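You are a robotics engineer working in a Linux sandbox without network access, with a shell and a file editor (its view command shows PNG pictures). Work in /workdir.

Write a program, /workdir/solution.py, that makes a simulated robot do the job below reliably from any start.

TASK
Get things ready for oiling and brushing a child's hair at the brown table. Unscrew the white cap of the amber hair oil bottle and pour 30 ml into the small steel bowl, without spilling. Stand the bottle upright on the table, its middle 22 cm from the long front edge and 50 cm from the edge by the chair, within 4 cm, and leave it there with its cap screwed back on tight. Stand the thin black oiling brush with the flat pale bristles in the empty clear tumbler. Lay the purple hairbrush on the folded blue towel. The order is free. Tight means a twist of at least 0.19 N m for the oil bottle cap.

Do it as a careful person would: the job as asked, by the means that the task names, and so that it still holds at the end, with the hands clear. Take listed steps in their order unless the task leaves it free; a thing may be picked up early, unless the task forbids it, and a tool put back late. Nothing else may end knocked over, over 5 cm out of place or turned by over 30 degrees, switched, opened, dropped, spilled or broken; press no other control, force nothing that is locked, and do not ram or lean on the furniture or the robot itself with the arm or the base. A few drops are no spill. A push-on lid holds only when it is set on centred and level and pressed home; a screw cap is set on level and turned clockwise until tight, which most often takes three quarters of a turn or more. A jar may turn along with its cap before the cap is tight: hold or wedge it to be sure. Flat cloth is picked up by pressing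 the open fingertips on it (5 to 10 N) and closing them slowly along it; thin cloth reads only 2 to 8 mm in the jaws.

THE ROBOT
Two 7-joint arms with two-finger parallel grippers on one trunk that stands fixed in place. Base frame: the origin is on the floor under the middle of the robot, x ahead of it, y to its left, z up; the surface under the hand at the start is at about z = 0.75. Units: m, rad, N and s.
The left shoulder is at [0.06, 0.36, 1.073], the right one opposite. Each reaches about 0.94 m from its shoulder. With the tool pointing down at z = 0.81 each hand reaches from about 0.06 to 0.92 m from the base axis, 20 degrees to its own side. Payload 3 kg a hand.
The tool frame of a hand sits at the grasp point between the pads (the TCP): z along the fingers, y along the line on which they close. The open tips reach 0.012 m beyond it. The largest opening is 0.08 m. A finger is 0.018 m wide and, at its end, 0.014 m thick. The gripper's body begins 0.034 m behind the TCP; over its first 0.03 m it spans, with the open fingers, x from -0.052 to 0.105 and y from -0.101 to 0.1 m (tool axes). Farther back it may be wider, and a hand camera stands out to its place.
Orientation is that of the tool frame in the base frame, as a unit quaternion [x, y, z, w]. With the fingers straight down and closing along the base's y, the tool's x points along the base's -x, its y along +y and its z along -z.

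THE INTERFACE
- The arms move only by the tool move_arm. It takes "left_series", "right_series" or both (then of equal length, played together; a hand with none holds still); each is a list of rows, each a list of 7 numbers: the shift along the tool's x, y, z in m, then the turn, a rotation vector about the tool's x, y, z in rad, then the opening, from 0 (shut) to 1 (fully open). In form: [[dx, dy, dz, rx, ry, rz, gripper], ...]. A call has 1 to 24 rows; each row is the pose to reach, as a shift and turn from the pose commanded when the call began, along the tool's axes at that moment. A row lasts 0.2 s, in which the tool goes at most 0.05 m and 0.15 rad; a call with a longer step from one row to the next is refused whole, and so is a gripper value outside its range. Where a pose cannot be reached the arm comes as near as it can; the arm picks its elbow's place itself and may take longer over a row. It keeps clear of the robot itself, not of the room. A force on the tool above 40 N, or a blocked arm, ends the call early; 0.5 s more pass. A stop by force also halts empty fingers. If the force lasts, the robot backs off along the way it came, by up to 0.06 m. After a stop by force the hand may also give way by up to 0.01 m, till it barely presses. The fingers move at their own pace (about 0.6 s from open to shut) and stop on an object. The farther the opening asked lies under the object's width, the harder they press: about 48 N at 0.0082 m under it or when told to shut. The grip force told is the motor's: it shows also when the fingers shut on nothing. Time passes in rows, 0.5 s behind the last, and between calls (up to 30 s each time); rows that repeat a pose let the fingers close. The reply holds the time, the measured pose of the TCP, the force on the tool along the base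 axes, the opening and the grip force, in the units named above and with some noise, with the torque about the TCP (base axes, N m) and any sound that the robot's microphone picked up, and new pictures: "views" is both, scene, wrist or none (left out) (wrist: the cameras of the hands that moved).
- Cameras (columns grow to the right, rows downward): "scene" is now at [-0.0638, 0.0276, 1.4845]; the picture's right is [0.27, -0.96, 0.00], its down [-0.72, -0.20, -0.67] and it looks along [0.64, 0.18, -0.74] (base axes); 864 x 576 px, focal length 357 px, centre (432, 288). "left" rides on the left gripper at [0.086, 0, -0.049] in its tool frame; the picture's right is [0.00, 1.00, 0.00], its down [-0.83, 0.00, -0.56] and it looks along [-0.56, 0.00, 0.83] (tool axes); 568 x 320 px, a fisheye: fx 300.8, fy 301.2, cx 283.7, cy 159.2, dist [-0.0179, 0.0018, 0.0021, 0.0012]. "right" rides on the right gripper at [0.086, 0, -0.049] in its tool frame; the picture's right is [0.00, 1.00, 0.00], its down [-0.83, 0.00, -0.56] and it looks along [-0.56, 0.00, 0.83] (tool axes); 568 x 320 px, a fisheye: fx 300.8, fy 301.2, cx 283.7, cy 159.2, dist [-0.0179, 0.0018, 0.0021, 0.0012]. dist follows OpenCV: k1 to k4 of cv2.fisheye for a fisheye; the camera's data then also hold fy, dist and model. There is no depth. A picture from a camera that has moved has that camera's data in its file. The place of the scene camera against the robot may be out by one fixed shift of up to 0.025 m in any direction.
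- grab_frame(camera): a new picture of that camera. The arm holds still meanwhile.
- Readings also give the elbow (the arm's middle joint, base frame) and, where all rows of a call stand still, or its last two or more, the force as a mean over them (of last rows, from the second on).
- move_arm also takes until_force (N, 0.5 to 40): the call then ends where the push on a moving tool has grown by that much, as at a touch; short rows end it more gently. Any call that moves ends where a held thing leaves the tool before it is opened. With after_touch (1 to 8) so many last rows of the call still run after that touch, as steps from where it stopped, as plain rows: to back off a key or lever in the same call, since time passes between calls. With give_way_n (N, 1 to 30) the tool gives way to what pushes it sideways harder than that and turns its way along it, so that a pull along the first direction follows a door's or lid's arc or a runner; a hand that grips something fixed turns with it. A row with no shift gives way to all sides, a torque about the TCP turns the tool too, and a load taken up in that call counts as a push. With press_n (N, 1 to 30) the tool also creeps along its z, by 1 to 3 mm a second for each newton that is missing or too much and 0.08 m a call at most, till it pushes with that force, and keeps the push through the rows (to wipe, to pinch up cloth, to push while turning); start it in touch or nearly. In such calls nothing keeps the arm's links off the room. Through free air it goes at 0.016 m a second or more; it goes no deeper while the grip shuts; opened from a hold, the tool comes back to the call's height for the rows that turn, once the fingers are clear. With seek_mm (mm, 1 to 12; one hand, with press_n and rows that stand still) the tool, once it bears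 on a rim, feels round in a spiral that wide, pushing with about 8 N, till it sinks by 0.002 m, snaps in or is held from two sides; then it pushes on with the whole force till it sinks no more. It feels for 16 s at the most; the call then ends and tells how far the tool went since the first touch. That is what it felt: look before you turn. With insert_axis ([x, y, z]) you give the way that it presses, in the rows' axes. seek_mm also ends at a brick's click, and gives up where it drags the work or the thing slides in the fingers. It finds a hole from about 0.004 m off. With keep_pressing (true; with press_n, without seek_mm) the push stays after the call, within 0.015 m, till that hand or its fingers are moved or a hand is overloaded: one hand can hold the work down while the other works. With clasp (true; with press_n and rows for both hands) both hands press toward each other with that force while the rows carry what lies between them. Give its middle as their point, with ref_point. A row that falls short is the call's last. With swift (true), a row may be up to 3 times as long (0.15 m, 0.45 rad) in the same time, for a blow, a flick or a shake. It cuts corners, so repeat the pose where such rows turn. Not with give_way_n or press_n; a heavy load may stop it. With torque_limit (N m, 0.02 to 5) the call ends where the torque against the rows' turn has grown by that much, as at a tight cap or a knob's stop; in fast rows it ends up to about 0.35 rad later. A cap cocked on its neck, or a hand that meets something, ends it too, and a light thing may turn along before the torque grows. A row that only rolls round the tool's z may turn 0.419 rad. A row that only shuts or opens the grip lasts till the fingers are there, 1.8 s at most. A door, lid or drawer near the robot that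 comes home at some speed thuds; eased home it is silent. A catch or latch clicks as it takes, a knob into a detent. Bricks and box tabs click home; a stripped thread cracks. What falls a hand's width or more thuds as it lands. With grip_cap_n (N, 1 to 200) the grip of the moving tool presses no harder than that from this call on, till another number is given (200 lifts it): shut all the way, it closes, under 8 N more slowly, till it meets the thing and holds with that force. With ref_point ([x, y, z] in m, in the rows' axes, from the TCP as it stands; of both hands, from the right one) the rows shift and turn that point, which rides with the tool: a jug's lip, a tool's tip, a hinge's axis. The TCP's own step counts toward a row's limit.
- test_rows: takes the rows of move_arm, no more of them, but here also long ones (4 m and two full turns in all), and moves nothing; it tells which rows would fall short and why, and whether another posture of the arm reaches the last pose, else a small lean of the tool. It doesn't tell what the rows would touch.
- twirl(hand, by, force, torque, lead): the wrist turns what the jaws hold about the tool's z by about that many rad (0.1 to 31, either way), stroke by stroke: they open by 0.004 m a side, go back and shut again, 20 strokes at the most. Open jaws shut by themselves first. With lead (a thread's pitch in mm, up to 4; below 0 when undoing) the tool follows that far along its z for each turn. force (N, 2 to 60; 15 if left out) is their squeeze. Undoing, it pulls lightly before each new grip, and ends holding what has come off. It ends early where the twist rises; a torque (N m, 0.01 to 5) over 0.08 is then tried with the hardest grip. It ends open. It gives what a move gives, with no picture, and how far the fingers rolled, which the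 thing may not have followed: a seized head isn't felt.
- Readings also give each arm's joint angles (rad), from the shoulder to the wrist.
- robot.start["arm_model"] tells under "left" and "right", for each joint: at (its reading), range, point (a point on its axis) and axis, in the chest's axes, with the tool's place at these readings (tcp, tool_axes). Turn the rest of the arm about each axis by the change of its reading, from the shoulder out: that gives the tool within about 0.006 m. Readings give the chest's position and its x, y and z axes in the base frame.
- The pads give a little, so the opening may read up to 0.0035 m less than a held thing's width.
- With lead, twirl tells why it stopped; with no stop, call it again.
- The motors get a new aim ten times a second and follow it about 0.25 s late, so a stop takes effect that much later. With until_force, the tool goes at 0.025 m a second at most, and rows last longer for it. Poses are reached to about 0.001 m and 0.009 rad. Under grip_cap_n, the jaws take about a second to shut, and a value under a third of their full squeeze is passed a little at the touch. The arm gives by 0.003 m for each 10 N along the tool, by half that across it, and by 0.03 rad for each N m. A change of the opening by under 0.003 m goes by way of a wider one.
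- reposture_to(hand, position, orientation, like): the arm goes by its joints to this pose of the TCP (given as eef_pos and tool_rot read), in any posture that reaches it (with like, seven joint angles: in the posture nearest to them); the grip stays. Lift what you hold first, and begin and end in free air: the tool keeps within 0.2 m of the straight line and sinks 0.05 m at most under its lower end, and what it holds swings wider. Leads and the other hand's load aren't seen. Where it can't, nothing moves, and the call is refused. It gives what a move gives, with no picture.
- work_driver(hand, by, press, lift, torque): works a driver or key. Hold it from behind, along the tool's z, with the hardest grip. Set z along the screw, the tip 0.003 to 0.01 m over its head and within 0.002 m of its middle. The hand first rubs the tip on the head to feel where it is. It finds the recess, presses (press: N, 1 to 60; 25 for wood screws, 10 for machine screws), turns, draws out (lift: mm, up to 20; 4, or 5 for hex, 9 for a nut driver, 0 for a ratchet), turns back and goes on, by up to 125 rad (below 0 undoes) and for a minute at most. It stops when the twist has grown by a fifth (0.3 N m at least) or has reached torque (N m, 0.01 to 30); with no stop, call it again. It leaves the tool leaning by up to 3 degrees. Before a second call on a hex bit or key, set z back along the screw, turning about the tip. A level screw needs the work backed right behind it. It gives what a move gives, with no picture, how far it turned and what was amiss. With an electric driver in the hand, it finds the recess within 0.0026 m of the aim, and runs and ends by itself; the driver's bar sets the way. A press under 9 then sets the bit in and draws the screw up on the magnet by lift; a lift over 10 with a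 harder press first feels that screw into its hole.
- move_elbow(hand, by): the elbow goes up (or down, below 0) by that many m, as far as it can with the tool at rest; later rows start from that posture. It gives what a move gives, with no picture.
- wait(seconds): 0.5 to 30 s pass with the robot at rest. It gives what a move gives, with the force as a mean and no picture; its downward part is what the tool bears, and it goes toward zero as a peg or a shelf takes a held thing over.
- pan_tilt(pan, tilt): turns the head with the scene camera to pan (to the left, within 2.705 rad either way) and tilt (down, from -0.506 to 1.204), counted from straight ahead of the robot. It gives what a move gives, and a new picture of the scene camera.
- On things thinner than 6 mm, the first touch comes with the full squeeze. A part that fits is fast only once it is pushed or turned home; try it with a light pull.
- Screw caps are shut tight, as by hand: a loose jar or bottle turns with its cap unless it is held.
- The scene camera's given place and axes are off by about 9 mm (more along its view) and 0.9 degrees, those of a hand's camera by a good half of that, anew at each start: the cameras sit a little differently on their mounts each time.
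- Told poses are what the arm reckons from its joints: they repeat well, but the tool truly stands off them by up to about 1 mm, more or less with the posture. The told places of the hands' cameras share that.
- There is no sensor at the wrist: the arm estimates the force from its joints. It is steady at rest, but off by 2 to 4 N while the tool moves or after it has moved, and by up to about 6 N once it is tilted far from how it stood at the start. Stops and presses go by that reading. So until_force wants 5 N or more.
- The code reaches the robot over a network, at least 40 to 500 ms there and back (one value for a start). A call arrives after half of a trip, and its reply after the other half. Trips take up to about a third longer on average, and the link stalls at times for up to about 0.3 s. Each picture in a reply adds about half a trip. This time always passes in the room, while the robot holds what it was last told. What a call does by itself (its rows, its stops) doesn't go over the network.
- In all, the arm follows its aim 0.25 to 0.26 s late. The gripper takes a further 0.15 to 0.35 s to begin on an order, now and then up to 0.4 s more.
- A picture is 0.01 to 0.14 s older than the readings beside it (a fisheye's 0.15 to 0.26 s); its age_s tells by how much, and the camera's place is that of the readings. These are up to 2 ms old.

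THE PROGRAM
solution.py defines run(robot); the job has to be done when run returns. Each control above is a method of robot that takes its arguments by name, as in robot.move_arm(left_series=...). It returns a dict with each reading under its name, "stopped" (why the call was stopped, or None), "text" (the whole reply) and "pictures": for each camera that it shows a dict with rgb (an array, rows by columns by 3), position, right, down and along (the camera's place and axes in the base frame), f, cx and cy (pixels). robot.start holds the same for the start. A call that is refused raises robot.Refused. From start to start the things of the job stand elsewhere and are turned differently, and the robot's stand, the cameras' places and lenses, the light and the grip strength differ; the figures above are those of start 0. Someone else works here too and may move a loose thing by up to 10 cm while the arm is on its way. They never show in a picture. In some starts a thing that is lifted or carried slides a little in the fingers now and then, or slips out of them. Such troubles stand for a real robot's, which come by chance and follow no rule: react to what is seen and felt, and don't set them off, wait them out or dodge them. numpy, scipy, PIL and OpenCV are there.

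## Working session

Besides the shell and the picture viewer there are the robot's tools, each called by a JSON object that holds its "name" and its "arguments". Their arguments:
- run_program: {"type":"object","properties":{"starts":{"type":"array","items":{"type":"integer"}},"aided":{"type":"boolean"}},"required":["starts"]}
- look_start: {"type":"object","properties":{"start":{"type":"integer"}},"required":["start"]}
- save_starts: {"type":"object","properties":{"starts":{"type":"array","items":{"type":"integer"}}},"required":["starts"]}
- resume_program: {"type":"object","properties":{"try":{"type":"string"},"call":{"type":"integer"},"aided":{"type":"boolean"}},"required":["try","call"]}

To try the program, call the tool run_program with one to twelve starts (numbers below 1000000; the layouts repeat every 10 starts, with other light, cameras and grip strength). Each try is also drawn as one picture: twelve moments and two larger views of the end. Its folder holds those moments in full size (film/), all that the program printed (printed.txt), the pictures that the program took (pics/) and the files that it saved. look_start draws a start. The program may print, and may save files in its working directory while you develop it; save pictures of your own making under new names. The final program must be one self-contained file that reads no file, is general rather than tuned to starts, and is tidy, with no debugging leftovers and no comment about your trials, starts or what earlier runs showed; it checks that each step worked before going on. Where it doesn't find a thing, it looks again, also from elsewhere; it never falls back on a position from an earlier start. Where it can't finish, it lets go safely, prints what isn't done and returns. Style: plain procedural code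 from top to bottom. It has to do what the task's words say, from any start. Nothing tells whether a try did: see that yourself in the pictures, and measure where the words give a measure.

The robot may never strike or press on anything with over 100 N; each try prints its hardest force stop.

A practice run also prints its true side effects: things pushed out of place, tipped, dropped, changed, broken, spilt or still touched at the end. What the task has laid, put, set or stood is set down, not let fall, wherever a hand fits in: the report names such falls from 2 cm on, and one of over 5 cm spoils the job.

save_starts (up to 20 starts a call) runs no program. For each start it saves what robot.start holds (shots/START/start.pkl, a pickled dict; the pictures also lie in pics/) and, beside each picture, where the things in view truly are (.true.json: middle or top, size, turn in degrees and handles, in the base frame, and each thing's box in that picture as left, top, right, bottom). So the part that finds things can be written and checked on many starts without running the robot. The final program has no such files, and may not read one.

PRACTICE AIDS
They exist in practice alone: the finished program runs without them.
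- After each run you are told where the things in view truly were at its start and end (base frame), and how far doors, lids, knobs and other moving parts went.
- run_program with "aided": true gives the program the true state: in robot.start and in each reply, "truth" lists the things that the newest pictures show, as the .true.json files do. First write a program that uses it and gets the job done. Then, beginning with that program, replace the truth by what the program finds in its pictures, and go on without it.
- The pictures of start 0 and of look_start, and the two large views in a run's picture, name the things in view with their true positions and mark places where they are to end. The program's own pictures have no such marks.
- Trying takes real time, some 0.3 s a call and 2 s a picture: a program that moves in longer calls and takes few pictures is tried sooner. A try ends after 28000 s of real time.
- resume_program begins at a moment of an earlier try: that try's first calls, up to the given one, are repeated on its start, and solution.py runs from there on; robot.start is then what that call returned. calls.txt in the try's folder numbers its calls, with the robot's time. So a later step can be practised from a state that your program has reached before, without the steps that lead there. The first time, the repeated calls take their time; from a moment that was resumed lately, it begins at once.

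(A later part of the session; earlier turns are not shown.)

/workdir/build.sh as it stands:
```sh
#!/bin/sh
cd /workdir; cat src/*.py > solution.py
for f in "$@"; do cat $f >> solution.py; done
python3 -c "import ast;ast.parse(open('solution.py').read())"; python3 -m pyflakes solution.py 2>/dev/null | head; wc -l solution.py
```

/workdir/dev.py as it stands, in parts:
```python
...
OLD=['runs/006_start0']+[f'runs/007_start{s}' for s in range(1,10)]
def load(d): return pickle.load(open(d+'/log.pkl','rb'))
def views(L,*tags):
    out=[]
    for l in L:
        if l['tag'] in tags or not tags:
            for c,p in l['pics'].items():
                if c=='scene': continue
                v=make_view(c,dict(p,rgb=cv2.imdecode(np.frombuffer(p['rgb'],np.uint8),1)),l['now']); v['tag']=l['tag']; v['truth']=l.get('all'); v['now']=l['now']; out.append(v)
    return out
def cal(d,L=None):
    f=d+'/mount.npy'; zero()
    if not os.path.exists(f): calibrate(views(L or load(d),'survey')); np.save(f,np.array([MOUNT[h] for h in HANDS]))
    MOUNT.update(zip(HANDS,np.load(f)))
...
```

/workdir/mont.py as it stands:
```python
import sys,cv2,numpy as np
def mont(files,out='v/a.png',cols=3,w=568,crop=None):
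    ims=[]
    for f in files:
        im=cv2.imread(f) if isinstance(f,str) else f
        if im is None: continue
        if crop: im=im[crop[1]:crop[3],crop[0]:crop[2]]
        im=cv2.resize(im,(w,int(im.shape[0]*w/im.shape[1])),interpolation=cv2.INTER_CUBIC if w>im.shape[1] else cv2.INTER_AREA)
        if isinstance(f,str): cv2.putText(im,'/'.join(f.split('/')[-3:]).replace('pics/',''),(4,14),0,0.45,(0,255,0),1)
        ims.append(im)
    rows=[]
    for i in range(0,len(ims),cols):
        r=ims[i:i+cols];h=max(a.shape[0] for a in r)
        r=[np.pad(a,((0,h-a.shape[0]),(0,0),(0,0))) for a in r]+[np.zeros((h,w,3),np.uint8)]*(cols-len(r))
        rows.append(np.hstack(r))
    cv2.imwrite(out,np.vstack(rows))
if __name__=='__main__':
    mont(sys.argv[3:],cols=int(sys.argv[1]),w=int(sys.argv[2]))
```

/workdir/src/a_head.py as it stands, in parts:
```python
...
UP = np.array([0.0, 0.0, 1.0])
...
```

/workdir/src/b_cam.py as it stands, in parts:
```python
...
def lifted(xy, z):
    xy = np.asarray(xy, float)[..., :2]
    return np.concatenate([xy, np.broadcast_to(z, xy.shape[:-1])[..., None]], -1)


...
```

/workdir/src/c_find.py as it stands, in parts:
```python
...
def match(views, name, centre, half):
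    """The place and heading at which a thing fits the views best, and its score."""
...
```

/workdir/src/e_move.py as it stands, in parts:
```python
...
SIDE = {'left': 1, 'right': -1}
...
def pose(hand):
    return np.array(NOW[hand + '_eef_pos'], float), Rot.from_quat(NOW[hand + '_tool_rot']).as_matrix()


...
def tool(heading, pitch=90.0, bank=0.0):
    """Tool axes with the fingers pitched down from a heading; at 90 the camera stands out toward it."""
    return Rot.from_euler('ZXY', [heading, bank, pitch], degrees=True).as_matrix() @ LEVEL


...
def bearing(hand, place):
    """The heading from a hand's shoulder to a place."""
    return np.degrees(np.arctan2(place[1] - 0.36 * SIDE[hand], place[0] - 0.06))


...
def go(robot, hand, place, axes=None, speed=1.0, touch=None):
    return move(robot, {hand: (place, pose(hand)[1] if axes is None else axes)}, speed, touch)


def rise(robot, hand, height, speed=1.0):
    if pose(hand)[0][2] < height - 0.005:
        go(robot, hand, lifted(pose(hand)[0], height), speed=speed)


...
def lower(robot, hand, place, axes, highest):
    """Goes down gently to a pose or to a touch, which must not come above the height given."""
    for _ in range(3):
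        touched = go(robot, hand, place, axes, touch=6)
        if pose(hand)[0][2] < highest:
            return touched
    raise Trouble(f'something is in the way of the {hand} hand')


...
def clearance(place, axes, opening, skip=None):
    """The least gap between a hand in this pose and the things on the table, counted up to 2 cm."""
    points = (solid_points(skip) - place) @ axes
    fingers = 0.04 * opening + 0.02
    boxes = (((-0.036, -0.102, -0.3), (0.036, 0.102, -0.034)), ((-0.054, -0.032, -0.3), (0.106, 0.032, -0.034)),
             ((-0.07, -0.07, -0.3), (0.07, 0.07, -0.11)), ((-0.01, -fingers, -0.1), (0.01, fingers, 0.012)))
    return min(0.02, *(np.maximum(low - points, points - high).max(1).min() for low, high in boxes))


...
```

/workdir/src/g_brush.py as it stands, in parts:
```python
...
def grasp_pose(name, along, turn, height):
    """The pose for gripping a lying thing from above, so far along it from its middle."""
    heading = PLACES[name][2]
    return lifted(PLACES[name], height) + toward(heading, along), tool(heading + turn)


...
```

```bash
cd /workdir; cat src/g_brush.py src/i_run.py
```

```text
# ---------------------------------------------------------------- the brushes

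def grasp_pose(name, along, turn, height):
    """The pose for gripping a lying thing from above, so far along it from its middle."""
    heading = PLACES[name][2]
    return lifted(PLACES[name], height) + toward(heading, along), tool(heading + turn)


def grasp_options(name, grasps, height, opening):
    options = []
    for cost, hand, along, turn in grasps:
        place, axes = grasp_pose(name, along, turn, height)
        gap = min(clearance(place, axes, opening, name),
                  clearance(*grasp_pose(name, along / 3, turn, height + 0.09), opening, name))
        if gap > 0.003:
            options.append((cost - 100 * gap, hand, [(lifted(place, CRUISE), axes), (place, axes)], (hand, along, turn)))
    return options


def pick_up(robot, name, grasps, height, opening, widths, forces):
    """Picks a lying thing up with the best of the grasps (cost, hand, along, turn); gives hand and along."""
    for _ in range(4):
        hand, along, turn = choose(robot, grasp_options(name, grasps, height, opening), 'the ' + name)
        GRIP[hand] = opening
        travel(robot, hand, *grasp_pose(name, along, turn, height + 0.17))
        if look_again(robot, hand, name):
            go(robot, hand, *grasp_pose(name, along / 3, turn, height + 0.09))
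            if look_again(robot, hand, name):
                break
        park(robot, hand)
    else:
        raise Trouble(f'the {name} does not stay in its place')
    go(robot, hand, *grasp_pose(name, along, turn, height + 0.09))
    go(robot, hand, *grasp_pose(name, along, turn, height + 0.05))
    lower(robot, hand, *grasp_pose(name, along, turn, height), height + 0.004)
    HELD[hand] = name, pose(hand)
    for force in forces:
        gap = set_grip(robot, hand, 0, force)
    if not widths[0] < gap < widths[1]:
        set_grip(robot, hand, opening)
        raise Trouble(f'the {name} is not properly between the fingers')
    rise(robot, hand, height + 0.04, speed=0.3)
    rise(robot, hand, 0.94, speed=0.6)
    if not holding(hand):
        raise Trouble(f'the {name} has slipped out')
    del PLACES[name]
    return hand, along


def on_towel(along, turn, height):
    """The pose in which the held hairbrush lies lengthwise over the middle of the towel."""
    heading = PLACES['towel'][2] + turn
    return lifted(PLACES['towel'], height) + toward(heading, along), tool(heading)


def lay_hairbrush(robot):
    need('hairbrush', 'towel')
    grasps = [(abs(along + 0.05) * 20 + (turn == 0) * 0.7, 'left', along, turn)
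              for along in (-0.035, -0.05, -0.065, -0.08, -0.095) for turn in (180, 0)]
    heading = PLACES['hairbrush'][2]
    hand, along = pick_up(robot, 'hairbrush', grasps, 0.764, 0.6, (0.016, 0.036), [200])
    along *= np.sign(pose(hand)[1][:, 0] @ toward(heading))
    for _ in range(4):
        options = [(abs(wrapped(PLACES['towel'][2] + turn - 100)), hand,
                    [on_towel(along, turn, CRUISE), on_towel(along, turn, 0.81)], turn) for turn in (0, 180)]
        turn = choose(robot, options, 'the towel')
        heading = PLACES['towel'][2] + turn
        travel(robot, hand, *on_towel(along, turn, CRUISE), 0.94, speed=0.7)
        if look_again(robot, hand, 'towel'):
            go(robot, hand, *on_towel(along, heading - PLACES['towel'][2], 0.89), speed=0.7)
            if look_again(robot, hand, 'towel'):
                break
    else:
        raise Trouble('the towel does not stay in its place')
    turn = heading - PLACES['towel'][2]
    go(robot, hand, *on_towel(along, turn, 0.855), speed=0.5)
    if not lower(robot, hand, *on_towel(along, turn, 0.8), 0.845):
        raise Trouble('the hairbrush has not met the towel')
    set_grip(robot, hand, 0.6)
    rise(robot, hand, 1.02, speed=0.7)
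    laid = find(look(robot, hand), 'laid hairbrush', PLACES['towel'], 0.12)
    look_again(robot, hand, 'towel')
    if laid is None or (np.abs(turned(laid - PLACES['towel'], -PLACES['towel'][2])) > (0.06, 0.05)).any():
        raise Trouble('the hairbrush does not lie on the towel')
    DONE.update(('hairbrush', 'towel'))
    park(robot, hand)


def watch_tumbler(robot, hand):
    """Holds a camera over the tumbler, off to its own side, and finds the tumbler with it."""
    options = []
    for cost, turn in enumerate((60, 80, 40, 100, 20)):
        heading = bearing(hand, PLACES['tumbler']) - SIDE[hand] * turn
        spot = lifted(PLACES['tumbler'], 1.05) - toward(heading, 0.18), tool(heading, 42)
        options.append((cost, hand, [spot], spot))
    travel(robot, hand, *choose(robot, options, 'look into the tumbler'), 1.05)
    look_again(robot, hand, 'tumbler')


def in_tumbler(tip, heading, height):
    """The pose that holds the oiling brush nearly upright in the tumbler, its tip at this height."""
    axes = tool(heading, 20)
    return lifted(PLACES['tumbler'], height) - toward(heading, 0.008) - axes @ tip, axes


def stand_oiling_brush(robot):
    need('oiling brush', 'tumbler')
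    grasps = [(abs(along + 0.06) * 50 + abs(turn - 180) / 5 + (hand == 'left') * 3, hand, along, turn)
              for hand in HANDS for along in (-0.06, -0.05, -0.07) for turn in (180, 170, 190)]
    hand, along = pick_up(robot, 'oiling brush', grasps, 0.7618, 0.4, (0.004, 0.02), [7, 20])
    tip = np.array([along - 0.0845, 0, 0.008])
    rise(robot, hand, 1.04, speed=0.6)
    for _ in range(4):
        watch_tumbler(robot, OTHER[hand])
        options = []
        for cost, turn in enumerate((60, 75, 45, 90, 30, 105)):
            heading = bearing(hand, PLACES['tumbler']) - SIDE[hand] * turn
            poses = [in_tumbler(tip, heading, height) for height in (0.92, 0.76)]
            gap = clearance(*poses[1], 0.5, 'tumbler')
            if gap > 0.005:
                options.append((cost - 200 * gap, hand, poses, heading))
        heading = choose(robot, options, 'the tumbler')
        go(robot, hand, *in_tumbler(tip, heading, 0.92), speed=0.7)
        go(robot, hand, *in_tumbler(tip, heading, 0.87), speed=0.5)
        if look_again(robot, OTHER[hand], 'tumbler'):
            go(robot, hand, *in_tumbler(tip, heading, 0.865), speed=0.5)
            lower(robot, hand, *in_tumbler(tip, heading, 0.758), in_tumbler(tip, heading, 0.79)[0][2])
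            if look_again(robot, OTHER[hand], 'tumbler'):
                break
        rise(robot, hand, 1.06, speed=0.5)
    else:
        raise Trouble('the tumbler does not stay in its place')
    if not holding(hand):
        raise Trouble('the oiling brush has slipped out')
    set_grip(robot, hand, 0.5)
    place, axes = pose(hand)
    go(robot, hand, place - 0.05 * axes[:, 2], speed=0.4)
    park(robot, hand)
    view, = look(robot, OTHER[hand])
    park(robot, OTHER[hand])
    lean = find_standing_brush(view, PLACES['tumbler'])
    if lean is None:
        raise Trouble('the oiling brush does not stand in the tumbler')
    PLACES['standing brush'] = np.r_[PLACES['tumbler'][:2], lean]
    DONE.update(('oiling brush', 'tumbler'))


# ---------------------------------------------------------------- the whole job

def put_back(robot, hand):
    """Sets a held brush down where it was picked up."""
    place, axes = HELD[hand][1]
    travel(robot, hand, place + 0.04 * UP, axes, 1.04, speed=0.6)
    lower(robot, hand, place - 0.002 * UP, axes, place[2] + 0.03)
    set_grip(robot, hand, 0.6)


def let_go(robot):
    """Brings whatever the hands hold safely to rest, and takes them out of the way."""
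    def close_bottle(robot):
        if holding('right') == 'bottle':
            bring_bottle_back(robot)
            if holding('left') == 'cap':
                screw_cap_on(robot)

    def free_right(robot):
        if holding('right') == 'bottle' and not holding('left'):
            take_bottle_back(robot)

    def free_left(robot):
        if holding('left') == 'bottle':
            stand_bottle(robot, PLACES['table'], 0.02)

    def clear(hand):
        if holding(hand) in ('hairbrush', 'oiling brush'):
            put_back(robot, hand)
        if not holding(hand):
            set_grip(robot, hand, 0.7)
            park(robot, hand)

    for step in (close_bottle, free_right, free_left, lambda _: clear('right'), lambda _: clear('left')):
        try:
            step(robot)
        except (Trouble, robot.Refused) as trouble:
            print('While letting go:', trouble)


def run(robot):
    note(robot.start)
    GRIP.update(left=1.0, right=1.0)
    MOUNT.update(left=np.zeros(6), right=np.zeros(6))
    DONE.add('cap')
    surveys, stale = 0, True
    for job in (lay_hairbrush, stand_oiling_brush, serve_oil):
        for _ in range(4):
            try:
                if stale:
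                    surveys += 1
                    survey(robot, surveys - 1)
                    stale = False
                job(robot)
                break
            except (Trouble, robot.Refused) as trouble:
                print('Trouble:', trouble)
                stale = True
                let_go(robot)
    undone = [words for part, words in (('hairbrush', 'the hairbrush is not on the towel'),
                                        ('oiling brush', 'the oiling brush is not in the tumbler'),
                                        ('oil', 'the oil is not poured'),
                                        ('cap', 'the cap is not screwed on'),
                                        ('bottle', 'the bottle is not on its place')) if part not in DONE]
    print('Not done: ' + '; '.join(undone) if undone else 'All done.')
```

```bash
cd /workdir; cat src/h_oil.py
```

```text
# ---------------------------------------------------------------- the oil

CAP_GRIP = 0.123                            # height of the grasp point on the cap, over the bottle's base
PASS_PLACE = np.array([0.49, -0.02, 0.915])     # where the bottle's base is when it changes hands
PASS_HEADING = 100
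BODY_GRASP = PASS_PLACE + 0.032 * UP + toward(PASS_HEADING, 0.005), tool(PASS_HEADING, 0)
CAP_PLACE = np.array([0.51, 0.125])         # about where the loose cap waits
LEFT_ASIDE = np.array([0.48, 0.18, 1.1]), tool(PASS_HEADING)
AFTERFLOW = 7.0     # ml by which the pool still grows once the bottle is tipped back


def close_views(robot, base, heading):
    """Two views from different sides, with the left hand just over the top of a bottle on this base."""
    views = []
    for turn in (90 if heading < 150 else -90, 0):
        go(robot, 'left', base + 0.175 * UP, tool(heading + turn))
        views += look(robot, 'left')
    return views


def fit_bottle(robot, base, heading, freedom, slides):
    """Looks closely at the bottle's top and gives the bottle's base and axis."""
    views = close_views(robot, base, heading)
    parts = SHOULDER, CAP if 'cap' in DONE else MOUTH
    base, axes, share = max((fit_round(views, parts, base + slide, np.eye(3), freedom) for slide in slides),
                            key=lambda fit: fit[2])
    if share < 0.33:
        raise Trouble('the top of the bottle is not to be made out')
    return base, axes[:, 2]


def fit_held_bottle(robot):
    """Where the bottle truly is in the right hand, in which it may have slid."""
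    slides = [toward(PASS_HEADING, ahead) - down * UP for ahead in (0, 0.009) for down in (0, 0.007, 0.014)]
    return fit_bottle(robot, PASS_PLACE, PASS_HEADING, (0.005, 0.005, 0.005, 0.01, 0.01, 0), slides)


def grip_top(robot, base, axis, name):
    """Comes down with the left hand and grips the cap, or the bare neck, of a bottle on this base."""
    place = base + (CAP_GRIP if 'cap' in DONE or name == 'cap' else CAP_GRIP - 0.003) * axis
    set_grip(robot, 'left', 0.7)
    go(robot, 'left', place + 0.03 * UP, speed=0.5)
    lower(robot, 'left', place, None, place[2] + 0.004)
    HELD['left'] = name, pose('left')
    if not 0.013 < set_grip(robot, 'left', 0) < 0.029:
        set_grip(robot, 'left', 0.7)
        raise Trouble(f'the {name} is not properly between the fingers')


def heading_at(robot, name, spot):
    """A heading in which the left hand can hold the bottle or the loose cap on this spot of the table."""
    options = []
    for heading in range(-20, 240, 20):
        place, axes = lifted(spot, TABLE + (0.015 if name == 'cap' else CAP_GRIP)), tool(heading)
        gap = clearance(place, axes, 0.7, name)
        if gap > 0.003:
            options.append((abs(heading - PASS_HEADING) / 100 - 200 * gap, 'left',
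                            [(lifted(spot, 1.04), axes), (place, axes)], heading))
    return choose(robot, options, 'the ' + name)


def come_over(robot, name, heights):
    """Comes down over the bottle or the loose cap with the left hand, looking anew; gives its heading."""
    need(name)
    GRIP['left'] = 0.7
    for _ in range(4):
        heading = heading_at(robot, name, PLACES[name])
        travel(robot, 'left', lifted(PLACES[name], heights[0]), tool(heading), 1.02)
        if look_again(robot, 'left', name, 0.25 if name == 'cap' else 0.14):
            go(robot, 'left', lifted(PLACES[name], heights[1]))
            if look_again(robot, 'left', name):
                return heading
    raise Trouble(f'the {name} does not stay in its place')


def pick_bottle(robot):
    """Lifts the standing bottle by its top with the left hand."""
    heading = come_over(robot, 'bottle', (1.02, 0.945))
    freedom = 0.005, 0.005, 0.001, 0.003, 0.003, 0
    grip_top(robot, *fit_bottle(robot, lifted(PLACES['bottle'], TABLE), heading, freedom, [0]), 'bottle')
    rise(robot, 'left', 0.91, speed=0.3)
    rise(robot, 'left', PASS_PLACE[2] + CAP_GRIP, speed=0.5)
    if not holding('left'):
        raise Trouble('the bottle has slipped out')
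    del PLACES['bottle']


def pass_bottle(robot):
    """The right hand takes the bottle round its body, and the left hand lets go of it."""
    go(robot, 'left', PASS_PLACE + CAP_GRIP * UP, tool(PASS_HEADING), speed=0.5)
    place, axes = BODY_GRASP
    GRIP['right'] = 1.0
    go(robot, 'right', place - 0.16 * axes[:, 2] + 0.06 * UP, tool(PASS_HEADING + 10, 60))
    go(robot, 'right', place - 0.1 * axes[:, 2], axes)
    go(robot, 'right', place, speed=0.5)
    HELD['right'] = 'bottle', pose('right')
    if not 0.035 < set_grip(robot, 'right', 0) < 0.048:
        leave_bottle(robot)
        raise Trouble('the right hand has not got the bottle')
    set_grip(robot, 'left', 0.7)
    rise(robot, 'left', PASS_PLACE[2] + 0.175, speed=0.5)


def leave_bottle(robot):
    """The right hand opens and draws back from the bottle."""
    set_grip(robot, 'right', 1.0)
    place, axes = pose('right')
    go(robot, 'right', place - 0.1 * axes[:, 2], speed=0.6)
    go(robot, 'right', place - 0.16 * axes[:, 2] + 0.06 * UP, tool(PASS_HEADING + 10, 60))
    park(robot, 'right')


def unscrew_cap(robot, base, axis):
    """Takes the cap off the held bottle with the left hand."""
    for force in (40, 55, 60):
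        grip_top(robot, base, axis, 'cap')
        if 'come off' in str(note(robot.twirl(hand='left', by=-12, force=force, lead=-3))['stopped']):
            DONE.discard('cap')
            PLACES['cap'] = np.r_[CAP_PLACE, 0]
            if not go(robot, 'left', pose('left')[0] + 0.03 * UP, touch=10):
                return
        set_grip(robot, 'left', 0.7)
        rise(robot, 'left', PASS_PLACE[2] + 0.175, speed=0.5)
    raise Trouble('the cap does not come off')


def bare_spot(views, near, reach, skip):
    """A spot of bare wood within reach of a place, well away from the things on the table."""
    cells = grid(near, reach + 0.025, 0.005)
    wood = cv2.blur(fused(views, 'wood', cells, TABLE)[..., 0], (9, 9))[5:-5, 5:-5].ravel()
    spots = cells[5:-5, 5:-5].reshape(-1, 2)
    room = np.linalg.norm(spots[:, None] - solid_points(skip)[:, :2], axis=2).min(1)
    return spots[np.argmax(wood + 10 * np.minimum(room, 0.09) - 3 * np.linalg.norm(spots - near[:2], axis=1))]


def put_cap_down(robot):
    """Stands the cap on a bare spot of the table, where it waits during the pouring."""
    go(robot, 'left', lifted(CAP_PLACE, pose('left')[0][2]), tool(PASS_HEADING), speed=0.5)
    spot = bare_spot(look(robot, 'left'), CAP_PLACE, 0.035, 'cap')
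    PLACES['cap'] = np.r_[spot, 0]
    axes = tool(heading_at(robot, 'cap', spot))
    travel(robot, 'left', lifted(spot, 0.8), axes, 1.02, speed=0.6)
    lower(robot, 'left', lifted(spot, 0.758), axes, 0.785)
    set_grip(robot, 'left', 0.7)
    rise(robot, 'left', 0.81, speed=0.4)


def fetch_cap(robot):
    """Picks the loose cap up from the table with the left hand, open end down."""
    heading = come_over(robot, 'cap', (0.98, 0.85))
    base = lifted(PLACES['cap'], TABLE - 0.108)
    views = close_views(robot, base, heading)
    base, axes, share = fit_round(views, (CAP,), base, np.eye(3), (0.005, 0.005, 0.001, 0, 0, 0))
    if share < 0.5:
        raise Trouble('the cap is not to be made out')
    grip_top(robot, base, UP, 'cap')
    rise(robot, 'left', 0.8, speed=0.3)
    rise(robot, 'left', PASS_PLACE[2] + 0.175, speed=0.6)


def pouring_pose(lip, heading, tilt):
    """The right hand's pose that tilts the bottle with its lip over the bowl."""
    axes = tool(heading, tilt)
    height = 0.823 + max(0.0, 0.122 * np.cos(np.radians(tilt)) - 0.01)
    return lifted(PLACES['bowl'], height) - toward(heading, 0.005) - axes @ lip, axes


def set_up_pouring(robot, lip, distance):
    """Brings the bottle over the bowl and the left camera opposite; gives the heading, or None if the bowl moved."""
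    def back(heading):
        place, axes = pouring_pose(lip, heading, 45)
        return place + 0.07 * UP - toward(heading, 0.07), axes

    options = []
    for cost, heading in enumerate((105, 120, 90, 135, 75, 150)):
        poses = [back(heading), pouring_pose(lip, heading, 70), pouring_pose(lip, heading, 100)]
        if clearance(*poses[1], 0.55, 'bowl') > 0.01:
            options.append((cost, 'right', poses, heading))
    heading = choose(robot, options, 'the bowl')
    go(robot, 'right', *back(heading), speed=0.5)
    options = []
    for cost, (side, pitch) in enumerate(((0, 98), (-20, 98), (20, 98), (0, 110), (-40, 98), (40, 98))):
        camera = lifted(PLACES['bowl'], 0.765 + 1.11 * distance) + toward(heading + side, distance)
        axes = tool(heading + side, pitch)
        place = camera - axes @ (0.086, 0, -0.049)
        options.append((cost, 'left', [(place + 0.08 * UP, axes), (place, axes)], (place, axes)))
    place, axes = choose(robot, options, 'look into the bowl')
    go(robot, 'left', place + 0.08 * UP, axes)
    if not look_again(robot, 'left', 'bowl'):
        return None
    go(robot, 'right', *pouring_pose(lip, heading, 70), speed=0.4)
    if not in_reach(robot, 'left', (place, axes)):
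        return None
    go(robot, 'left', place, axes, speed=0.5)
    ready = look_again(robot, 'left', 'bowl') and in_reach(robot, 'right', pouring_pose(lip, heading, 100))
    return heading if ready else None


def read_oil(robot):
    """The oil in the bowl as the left camera shows it now; None if the bowl is not in its place."""
    view = make_view('left', robot.grab_frame(camera='left')['pictures']['left'], NOW)
    centre = fit_bowl(view, PLACES['bowl'][:2])
    return None if centre is None else oil_in_bowl(view, centre)


def pour_until_enough(robot, lip, heading):
    """Pours in bouts, and reads the settled pool after each; tells whether the bowl stayed in sight."""
    tilt = 81.0
    for _ in range(6):
        note(robot.wait(seconds=1.5))
        settled = oil = read_oil(robot)
        if oil is None:
            return False
        if oil > OIL_WANTED - 2.5:
            DONE.add('oil')
            return True
        go(robot, 'right', *pouring_pose(lip, heading, tilt), speed=0.25)
        then = NOW['clock']
        while True:
            step = min(0.8, (0.5 if oil < 1 else 0.25) * (NOW['clock'] - then))
            tilt, then = tilt + step, NOW['clock']
            go(robot, 'right', *pouring_pose(lip, heading, tilt))
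            oil = read_oil(robot)
            if oil is None or oil > OIL_WANTED - AFTERFLOW or tilt > 100:
                break
        go(robot, 'right', *pouring_pose(lip, heading, 70), speed=0.6)
        if tilt > 100:
            break
    raise Trouble('the oil in the bowl does not come to the amount wanted')


def pour_oil(robot, lip):
    for attempt in range(5):
        travel(robot, 'left', *LEFT_ASIDE, 1.05)
        heading = set_up_pouring(robot, lip, 0.17 + 0.015 * attempt)
        if heading is not None and pour_until_enough(robot, lip, heading):
            return
    raise Trouble('the bowl does not stay in sight')


def bring_bottle_back(robot):
    """Takes the open bottle back to where the left hand can reach its top, upright."""
    travel(robot, 'left', *LEFT_ASIDE, 1.05)
    go(robot, 'right', lifted(pose('right')[0], BODY_GRASP[0][2]), tool(angles('right', *pose('right'))[0], 30), speed=0.4)
    go(robot, 'right', *BODY_GRASP, speed=0.5)
    go(robot, 'right', *BODY_GRASP)


def cap_slide(robot):
    """How far the cap has slid down in the left hand."""
    views = look(robot, 'left')
    base = pose('left')[0] - CAP_GRIP * UP
    fits = [fit_round(views, (CAP,), base - slide * UP, np.eye(3), (0.001, 0.001, 0.005, 0, 0, 0), (0.003, 0.0015, 0.001))
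            for slide in (0, 0.005, 0.01)]
    return base[2] - max(fits, key=lambda fit: fit[2])[0][2]


def screw_cap_on(robot):
    """Sets the cap in the left hand on the held bottle and screws it tight."""
    for _ in range(4):
        go(robot, 'left', lifted(CAP_PLACE, PASS_PLACE[2] + 0.175), tool(PASS_HEADING), speed=0.5)
        slide = cap_slide(robot)
        base, axis = fit_held_bottle(robot)
        seat = base + (CAP_GRIP + slide) * axis
        go(robot, 'left', seat + 0.04 * UP, speed=0.7)
        go(robot, 'left', seat + 0.02 * UP, speed=0.3)
        if not lower(robot, 'left', seat - 0.004 * UP, None, seat[2] + 0.025) or pose('left')[0][2] > seat[2] + 0.01:
            rise(robot, 'left', PASS_PLACE[2] + 0.175, speed=0.3)
            continue
        if slide > 0.003:
            set_grip(robot, 'left', 0.45)
            go(robot, 'left', pose('left')[0] - slide * UP, speed=0.3)
        reply = note(robot.twirl(hand='left', by=12, force=30, lead=3, torque=0.3))
        set_grip(robot, 'left', 0.7)
        rise(robot, 'left', PASS_PLACE[2] + 0.175, speed=0.5)
        rolled = re.search(r'rolled: (\S+)', reply['text'])
        if 'torque asked' in str(reply['stopped']) and rolled and float(rolled.group(1)) > 2:
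            DONE.add('cap')
            del PLACES['cap']
            return
        unscrew_cap(robot, base, axis)
    raise Trouble('the cap does not go back on')


def take_bottle_back(robot):
    """The left hand takes the bottle by its top, and the right hand lets go of it."""
    grip_top(robot, *fit_held_bottle(robot), 'bottle')
    leave_bottle(robot)


def stand_bottle(robot, near, reach):
    """Stands the bottle, which hangs from the left hand, on the freest spot within reach of a place."""
    spots = grid(near, reach, reach / 4).reshape(-1, 2)
    away = np.linalg.norm(spots - near[:2], axis=1)
    room = np.linalg.norm(spots[:, None] - solid_points('bottle')[:, :2], axis=2).min(1)
    best = np.argmax(np.minimum(room, 0.05) - 0.3 * away - (away > reach))
    if room[best] < 0.026:
        raise Trouble('there is no room for the bottle')
    place = lifted(spots[best], TABLE + CAP_GRIP)
    axes = tool(heading_at(robot, 'bottle', place))
    travel(robot, 'left', place + 0.04 * UP, axes, PASS_PLACE[2] + CAP_GRIP, speed=0.5)
    if not lower(robot, 'left', place - 0.006 * UP, axes, place[2] + 0.022):
        raise Trouble('the bottle has not met the table')
    set_grip(robot, 'left', 0.7)
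    rise(robot, 'left', 0.99, speed=0.5)
    PLACES['bottle'] = np.r_[spots[best], 0]
    look_again(robot, 'left', 'bottle')


def serve_oil(robot):
    need('table', 'bowl')
    pick_bottle(robot)
    if not {'oil', 'cap'} <= DONE:
        pass_bottle(robot)
    if 'oil' not in DONE:
        base, axis = fit_held_bottle(robot)
        place, axes = pose('right')
        lip = (base + 0.122 * axis + toward(PASS_HEADING, 0.008) - place) @ axes
        if 'cap' in DONE:
            unscrew_cap(robot, base, axis)
            put_cap_down(robot)
        pour_oil(robot, lip)
        bring_bottle_back(robot)
    if 'cap' not in DONE:
        fetch_cap(robot)
        screw_cap_on(robot)
    if holding('right'):
        take_bottle_back(robot)
    stand_bottle(robot, PLACES['table'], 0.02)
    park(robot, 'left')
    if np.linalg.norm(PLACES['bottle'][:2] - PLACES['table'][:2]) > 0.027:
        raise Trouble('the bottle does not stand on its place')
    DONE.add('bottle')
```

{"name": "resume_program", "arguments": {"try": "runs/012_start0", "call": 141, "aided": true}}

```text
start 0: the program ran to its end; ended at 343 s after 5 calls; force stops 1, the hardest at 40 N; side effects: oil brush is still touched; picture: runs/013_start0/film.png
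truly, at the start (base frame, m): hair oil bottle middle [0.518, 0.017, 0.811], turned -152.0 degrees; steel oil bowl middle [0.397, -0.187, 0.769], turned -57.0 degrees; table front strip top [0.478, 0.14, 0.75], turned -90.0 degrees; oiling brush middle [0.539, -0.136, 0.754], turned 122.0 degrees; tumbler middle [0.677, 0.048, 0.796], turned -132.0 degrees; hairbrush middle [0.431, 0.0, 0.77], turned -90.0 degrees; folded hand towel middle [0.453, 0.392, 0.777], turned 86.0 degrees; oil bottle cap middle [0.518, 0.017, 0.869], turned -152.0 degrees; charging plug middle [0.674, 0.245, 0.753], turned 141.0 degrees; hair piece middle [0.66, -0.325, 0.753], its own corners [[0.641, -0.185, 0.753], [0.621, -0.425, 0.753], [0.693, -0.465, 0.753], [0.679, -0.185, 0.753]], 100% lying open; folded notice middle [0.674, 0.443, 0.765], its own corners [[0.59, 0.408, 0.75], [0.61, 0.392, 0.807], [0.711, 0.516, 0.807], [0.691, 0.532, 0.75]], 53% lying open; hair band middle [0.725, -0.203, 0.752]; phone middle [0.746, 0.352, 0.754], turned 141.0 degrees
truly, at the end (base frame, m): hair oil bottle middle [0.518, 0.017, 0.811], turned -152.0 degrees; steel oil bowl middle [0.397, -0.187, 0.769], turned -57.0 degrees; table front strip top [0.478, 0.14, 0.75], turned -90.0 degrees; oiling brush middle [0.539, -0.136, 1.032], turned 123.0 degrees; tumbler middle [0.677, 0.048, 0.796], turned -132.0 degrees; hairbrush middle [0.431, 0.0, 0.77], turned -90.0 degrees; folded hand towel middle [0.453, 0.392, 0.777], turned 86.0 degrees; oil bottle cap middle [0.518, 0.017, 0.869], turned -152.0 degrees; hair band middle [0.725, -0.203, 0.752]; hair band crimp middle [0.725, -0.219, 0.753], turned -90.0 degrees; hair piece middle [0.66, -0.325, 0.753], its own corners [[0.641, -0.185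, 0.753], [0.621, -0.425, 0.753], [0.693, -0.465, 0.753], [0.679, -0.185, 0.753]], 100% lying open; folded notice middle [0.674, 0.443, 0.765], its own corners [[0.59, 0.408, 0.75], [0.61, 0.392, 0.807], [0.711, 0.516, 0.807], [0.691, 0.532, 0.75]], 53% lying open; dressing comb middle [0.72, -0.078, 0.752], turned -20.0 degrees; pin box lid middle [0.828, -0.208, 0.774], turned to -0.0 degrees (shut 0.0, open 115.0); phone middle [0.746, 0.352, 0.754], turned 141.0 degrees; pin box middle [0.828, -0.207, 0.76], turned -34.0 degrees
truly, parts that move: pin box lid turns from 0 (shut) to 115 (open) degrees: -0 at the start, -0 to -0 on the way, -0 at the end; section clip jaw turns from 0 (shut) to 26 (open) degrees: -0 at the start, -0 to -0 on the way, -0 at the end; orange hair clip jaw turns from 0 (shut) to 26 (open) degrees: -0 at the start, -0 to -0 on the way, -0 at the end; card wallet flap turns from 0 (shut) to 170 (open) degrees: -0 at the start, -0 to -0 on the way, -0 at the end; trinket box lid turns from 0 (shut) to 105 (open) degrees: -0 at the start, -0 to -0 on the way, -0 at the end
[ 0.5698 -0.1852  1.0402] [302.2579  89.9447  -0.1003] [0.351, 0.007, -0.021, 2.143, 0.0, 0.993, -1.805]
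7 right hand would fall short: row 3, 4, 5 (row 3: the arm is stretched; short by 0.02 m and 0.244 rad; another posture of the arm reaches the last pose)
7 right hand would fall short: row 3, 4, 5 (row 3: the arm is stretched; short by 0.02 m and 0.244 rad; another posture of the arm reaches the last pose)
6 right hand would fall short: row 3, 4, 5 (row 3: the arm is stretched; short by 0.061 m and 0.768 rad; another posture of the arm reaches the last pose)
```

```bash
cd /workdir; cat kin.py; python3 - <<'E'
import pickle,numpy as np
s=pickle.load(open('shots/0/start.pkl','rb'))
for j in s['arm_model']['right']['joints'] if 'joints' in s['arm_model']['right'] else s['arm_model']['right'].items(): print(j)
E
grep -n "tumbler" exp4.py | head -20
```

```text
import numpy as np, pickle
from scipy.spatial.transform import Rotation as Rot
S=pickle.load(open('/workdir/shots/0/start.pkl','rb'))
def mk(S,h):
    m=S['arm_model'][h]
    c=np.array(S['chest position'])
    return dict(at=np.array(m['at']),rng=np.array(m['range']),pt=np.array(m['point'])+c,ax=np.array(m['axis'])/np.linalg.norm(m['axis'],axis=1)[:,None],tcp=np.array(m['tcp'])+c,R=Rot.from_matrix(np.array(m['tool_axes']).T).as_matrix())
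M={h:mk(S,h) for h in('left','right')}
def rodr(a,t):
    K=np.array([[0,-a[2],a[1]],[a[2],0,-a[0]],[-a[1],a[0],0]])
    return np.eye(3)+np.sin(t)*K+(1-np.cos(t))*K@K
def fk(h,q):
    m=M[h];R=np.eye(3);t=np.zeros(3);P=[];A=[]
    for i in range(7):
        p=R@m['pt'][i]+t;a=R@m['ax'][i];P.append(p);A.append(a)
        Ri=rodr(a,q[i]-m['at'][i]);R=Ri@R;t=Ri@(t-p)+p
    return R@m['tcp']+t,R@m['R'],np.array(P),np.array(A)
def ik(h,p,R,q0,it=150,null=0.05):
    m=M[h];q=np.array(q0,float);mid=m['rng'].mean(1);half=np.diff(m['rng'],axis=1)[:,0]/2
    for k in range(it):
        x,Rx,P,A=fk(h,q)
        e=np.r_[p-x,0.3*Rot.from_matrix(R@Rx.T).as_rotvec()]
        J=np.vstack([np.cross(A,x-P).T,0.3*A.T])
        Ji=J.T@np.linalg.inv(J@J.T+1e-4*np.eye(6))
        dq=Ji@e
        if k<it-10:
            u=(q-mid)/half
            dq+=(np.eye(7)-Ji@J)@(-null*(u**5*4+0.1*u))
        dq*=min(1,0.3/(np.abs(dq).max()+1e-9))
        q=np.clip(q+dq,m['rng'][:,0],m['rng'][:,1])
    return q,np.linalg.norm(e),np.minimum(q-m['rng'][:,0],m['rng'][:,1]-q).min()
def tool(az,pitch):
    z=np.array([np.cos(az)*np.cos(pitch),np.sin(az)*np.cos(pitch),-np.sin(pitch)])
    x=np.array([np.cos(az)*np.sin(pitch),np.sin(az)*np.sin(pitch),np.cos(pitch)])
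    return np.c_[x,np.cross(z,x),z]
if __name__=='__main__':
    np.set_printoptions(precision=2,suppress=True,linewidth=200)
    rng=np.random.default_rng(0)
    for h,azs in (('left',[0,-30,-60,-90,-120]),('right',[0,30,60,90,120])):
      for az in azs:
        for z in (0.81,):
            sols=[]
            for t in range(12):
                q0=M[h]['at']+rng.normal(size=7)*np.array([.5,.4,.5,.3,1.5,.8,1.5])
                q,e,mg=ik(h,np.array([0.53,0.03,z]),tool(np.radians(az),0.0),q0)
                if e<1e-3 and not any(np.abs(q-s[0]).max()<0.4 for s in sols): sols.append((q,mg))
            for q,mg in sorted(sols,key=lambda s:-s[1]):
                _,_,P,_=fk(h,q)
                print(h,az,z,q,round(mg,2),'elbow',P[3],'wrist',P[5])
('at', [0.16668, -0.20228, 0.1117, 2.10539, 0.02391, 1.23761, 0.26738])
('range', [[-2.86234, 2.86234], [-1.72788, 1.72788], [-2.86234, 2.86234], [0.10472, 3.03687], [-2.86234, 2.86234], [-0.57596, 3.12414], [-3.64774, 2.07694]])
('point', [[0.06, -0.36, 0.0], [0.06, -0.36, 0.0], [-0.0026, -0.3705, 0.3096], [0.0751, -0.3481, 0.326], [0.4505, -0.2429, 0.2783], [0.4505, -0.2429, 0.2783], [0.5353, -0.2195, 0.1713]])
('axis', [[0.0, 0.0, 1.0], [-0.166, 0.9861, 0.0], [-0.1981, -0.0333, 0.9796], [-0.2726, 0.9619, -0.0224], [0.9111, 0.2506, -0.3273], [-0.2651, 0.9642, 0.0002], [-0.0003, 0.0002, -1.0]])
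('slides', [False, False, False, False, False, False, False])
('tcp', [0.5352, -0.2195, 0.0713])
('tool_axes', [[-1.0, -0.0008, 0.0003], [-0.0008, 1.0, 0.0002], [-0.0003, 0.0002, -1.0]])
43:    w=C('tumbler'); head=np.degrees(np.arctan2(w[1]+0.36,w[0]-0.06))
48:    if np.linalg.norm(C('tumbler')-w)>0.004: print('MOVED tumbler'); w=C('tumbler'); top[:2]=w[:2]
53:    go(robot,'right',pose('right')[0]-0.07*R[:,2],step=0.02); snap(robot,'right','ob_done');snap(robot,'scene','ob_done_s'); print(TRUTH['oiling brush'],TRUTH['tumbler'])
```

```bash
cd /workdir; python3 - <<'E'
import re
def sub(f,a,b):
    s=open(f).read(); assert s.count(a)==1,(f,a,s.count(a)); open(f,'w').write(s.replace(a,b))
sub('src/e_move.py','''        touched = go(robot, hand, place, axes, touch=6)
        if pose(hand)[0][2] < highest:''','''        far = pose(hand)[0][2] > highest + 0.006
        touched = far and go(robot, hand, lifted(place, highest + 0.003), axes, touch=6)
        touched = touched or go(robot, hand, place, axes, speed=0.03, touch=6)
        if pose(hand)[0][2] < highest:''')
sub('src/e_move.py','((-0.07, -0.07, -0.3), (0.07, 0.07, -0.11))','((-0.055, -0.055, -0.3), (0.055, 0.055, -0.1))')
sub('src/g_brush.py','''    lower(robot, hand, *grasp_pose(name, along, turn, height), height + 0.004)
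''','''    if lower(robot, hand, *grasp_pose(name, along, turn, height), height + 0.005):
        go(robot, hand, pose(hand)[0] + 0.001 * UP)
''')
sub('src/g_brush.py','0.7618','0.7625')
sub('src/g_brush.py','''    rise(robot, hand, 1.04, speed=0.6)
    for _ in range(4):
        watch''','''    rise(robot, hand, 1.04, speed=0.6)
    go(robot, hand, pose(hand)[0], tool(bearing(hand, pose(hand)[0]) - SIDE[hand] * 110, 80), speed=0.7)
    for _ in range(4):
        watch''')
E
cat dev.py; cat t13.py; cat t26.py; ./build.sh devlog.py
```

```text
import pickle, time, sys, glob, os
from mont import mont
for f in sorted(glob.glob('/workdir/src/[a-d]_*.py')): exec(compile(open(f).read(),f,'exec'))
np.set_printoptions(precision=4,suppress=True,linewidth=200)
def zero(): MOUNT.update(left=np.zeros(6),right=np.zeros(6))
zero()
OLD=['runs/006_start0']+[f'runs/007_start{s}' for s in range(1,10)]
def load(d): return pickle.load(open(d+'/log.pkl','rb'))
def views(L,*tags):
    out=[]
    for l in L:
        if l['tag'] in tags or not tags:
            for c,p in l['pics'].items():
                if c=='scene': continue
                v=make_view(c,dict(p,rgb=cv2.imdecode(np.frombuffer(p['rgb'],np.uint8),1)),l['now']); v['tag']=l['tag']; v['truth']=l.get('all'); v['now']=l['now']; out.append(v)
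    return out
def cal(d,L=None):
    f=d+'/mount.npy'; zero()
    if not os.path.exists(f): calibrate(views(L or load(d),'survey')); np.save(f,np.array([MOUNT[h] for h in HANDS]))
    MOUNT.update(zip(HANDS,np.load(f)))
def bgr(a): return np.ascontiguousarray(np.clip(a[...,::-1],0,255).astype(np.uint8))
def dots(im,px,col=(0,255,0),k=1):
    for p in np.reshape(px,(-1,2)): cv2.circle(im,(int(round(((p[0]+.5)*k-.5)*8)),int(round(((p[1]+.5)*k-.5)*8))),8,col,-1,cv2.LINE_AA,3)
from dev import *
N={'towel':'folded hand towel','hairbrush':'hairbrush','oiling brush':'oiling brush','bottle':'hair oil bottle','bowl':'steel oil bowl','tumbler':'tumbler','table':'table front strip','fallen bottle':'hair oil bottle'}
def tr(T,n):
    t=T[N[n]]
    if n=='table': return np.array([t['top'][0]+0.092,t['top'][1]-0.13,0])
    return np.array([*t['centre'][:2],t['yaw'] if n in('towel','hairbrush','oiling brush') else 0])
def err(p,T,n):
    e=p-tr(T,n); e[:2]*=1000; m=180 if n=='towel' else 360; e[2]=(e[2]+m/2)%m-m/2; return np.round(e,1)
def M(V,n,*a):
    a=a or ((0.58,0),(0.4,0.72) if n!='table' else (0.25,0.3))
    return match_tumbler(V,*a) if n=='tumbler' else match(V,n,*a)
if __name__=='__main__':
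  for n in sys.argv[1:]:
    for d in OLD:
        L=load(d); cal(d,L); V=views(L,'survey'); t=time.time(); p,s=M(V,n)
        print(n,d[-1],err(p,V[-1]['truth'],n),round(float(s),2),round(time.time()-t,1))
exec(open('solution.py').read().split('# ======== dev')[0])
PLACES.update(hairbrush=np.array([0.429,0,270.]),bottle=np.array([.517,.015,0]),bowl=np.array([.397,-.189,0]),towel=np.array([.454,.382,85]))
for al in (-0.035,-0.05,-0.065,-0.08,-0.095):
    print(al,[(round(clearance(*grasp_pose('hairbrush',al,t,0.764),0.6,'hairbrush'),4),round(clearance(*grasp_pose('hairbrush',al/3,t,0.854),0.6,'hairbrush'),4)) for t in (180,0)])
1369 solution.py
```

```bash
cd /workdir; python3 t26.py; python3 - <<'E'
from dev import *
for d in OLD:
    L=load(d); cal(d,L); V=views(L,'survey'); T=V[-1]['truth']
    for n in ('cap','fallen bottle','open bottle'):
        p,s=match(V,n,(0.58,0),(0.4,0.72))
        near=min(T,key=lambda k:np.linalg.norm(np.array(T[k].get('centre',T[k].get('top')))[:2]-p[:2]))
        print(d[-1],n,p,round(float(s),2),near,end=' | ')
    print()
E
```

```text
-0.035 [(np.float64(-0.0296), np.float64(0.008)), (np.float64(-0.0296), np.float64(0.008))]
-0.05 [(np.float64(-0.0213), np.float64(0.008)), (np.float64(-0.0213), np.float64(0.008))]
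-0.065 [(np.float64(-0.008), np.float64(0.008)), (np.float64(-0.008), np.float64(0.008))]
-0.08 [(np.float64(0.007), np.float64(0.008)), (np.float64(0.007), np.float64(0.008))]
-0.095 [(np.float64(0.0166), np.float64(0.008)), (np.float64(0.0166), np.float64(0.008))]
0 cap [ 0.967 -0.267  0.   ] 0.83 pin box lid | 0 fallen bottle [  0.243    0.297  273.3333] 0.26 folded hand towel | 0 open bottle [0.508 0.026 0.   ] 0.25 hair oil bottle | 
1 cap [ 0.922 -0.265  0.   ] 0.8 pin box lid | 1 fallen bottle [  0.553  -0.007 184.   ] 0.32 hair oil bottle | 1 open bottle [ 0.509 -0.009  0.   ] 0.26 hair oil bottle | 
2 cap [ 0.923 -0.313  0.   ] 0.82 pin box lid | 2 fallen bottle [  0.247    0.296  273.3333] 0.25 folded hand towel | 2 open bottle [0.477 0.    0.   ] 0.31 hair oil bottle | 
3 cap [ 0.468 -0.269  0.   ] 0.77 oiling brush | 3 fallen bottle [  0.568   0.06  292.   ] 0.3 hair oil bottle | 3 open bottle [0.576 0.043 0.   ] 0.27 hair oil bottle | 
4 cap [ 0.924 -0.215  0.   ] 0.66 talc bottle cap | 4 fallen bottle [  0.521   0.024 132.   ] 0.29 hair oil bottle | 4 open bottle [0.496 0.053 0.   ] 0.3 hair oil bottle | 
5 cap [ 0.4   -0.495  0.   ] 0.86 oiling brush | 5 fallen bottle [  0.5     -0.006  161.3333] 0.29 hair oil bottle | 5 open bottle [ 0.477 -0.009  0.   ] 0.29 hair oil bottle | 
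6 cap [ 0.58  -0.386  0.   ] 0.71 oiling brush | 6 fallen bottle [  0.249    0.295  273.3333] 0.25 folded hand towel | 6 open bottle [0.492 0.096 0.   ] 0.31 hair oil bottle | 
7 cap [ 0.45  -0.282  0.   ] 0.85 oiling brush | 7 fallen bottle [  0.545  -0.026 160.   ] 0.3 hair oil bottle | 7 open bottle [ 0.51  -0.008  0.   ] 0.29 hair oil bottle | 
8 cap [ 0.524 -0.263  0.   ] 0.79 oiling brush | 8 fallen bottle [  0.249    0.295  273.3333] 0.25 folded hand towel | 8 open bottle [ 0.536 -0.008  0.   ] 0.22 hair oil bottle | 
9 cap [0.244 0.23  0.   ] 0.65 table front strip | 9 fallen bottle [ 0.552  0.133 -8.   ] 0.31 hair oil bottle | 9 open bottle [0.582 0.128 0.   ] 0.39 hair oil bottle | 
```

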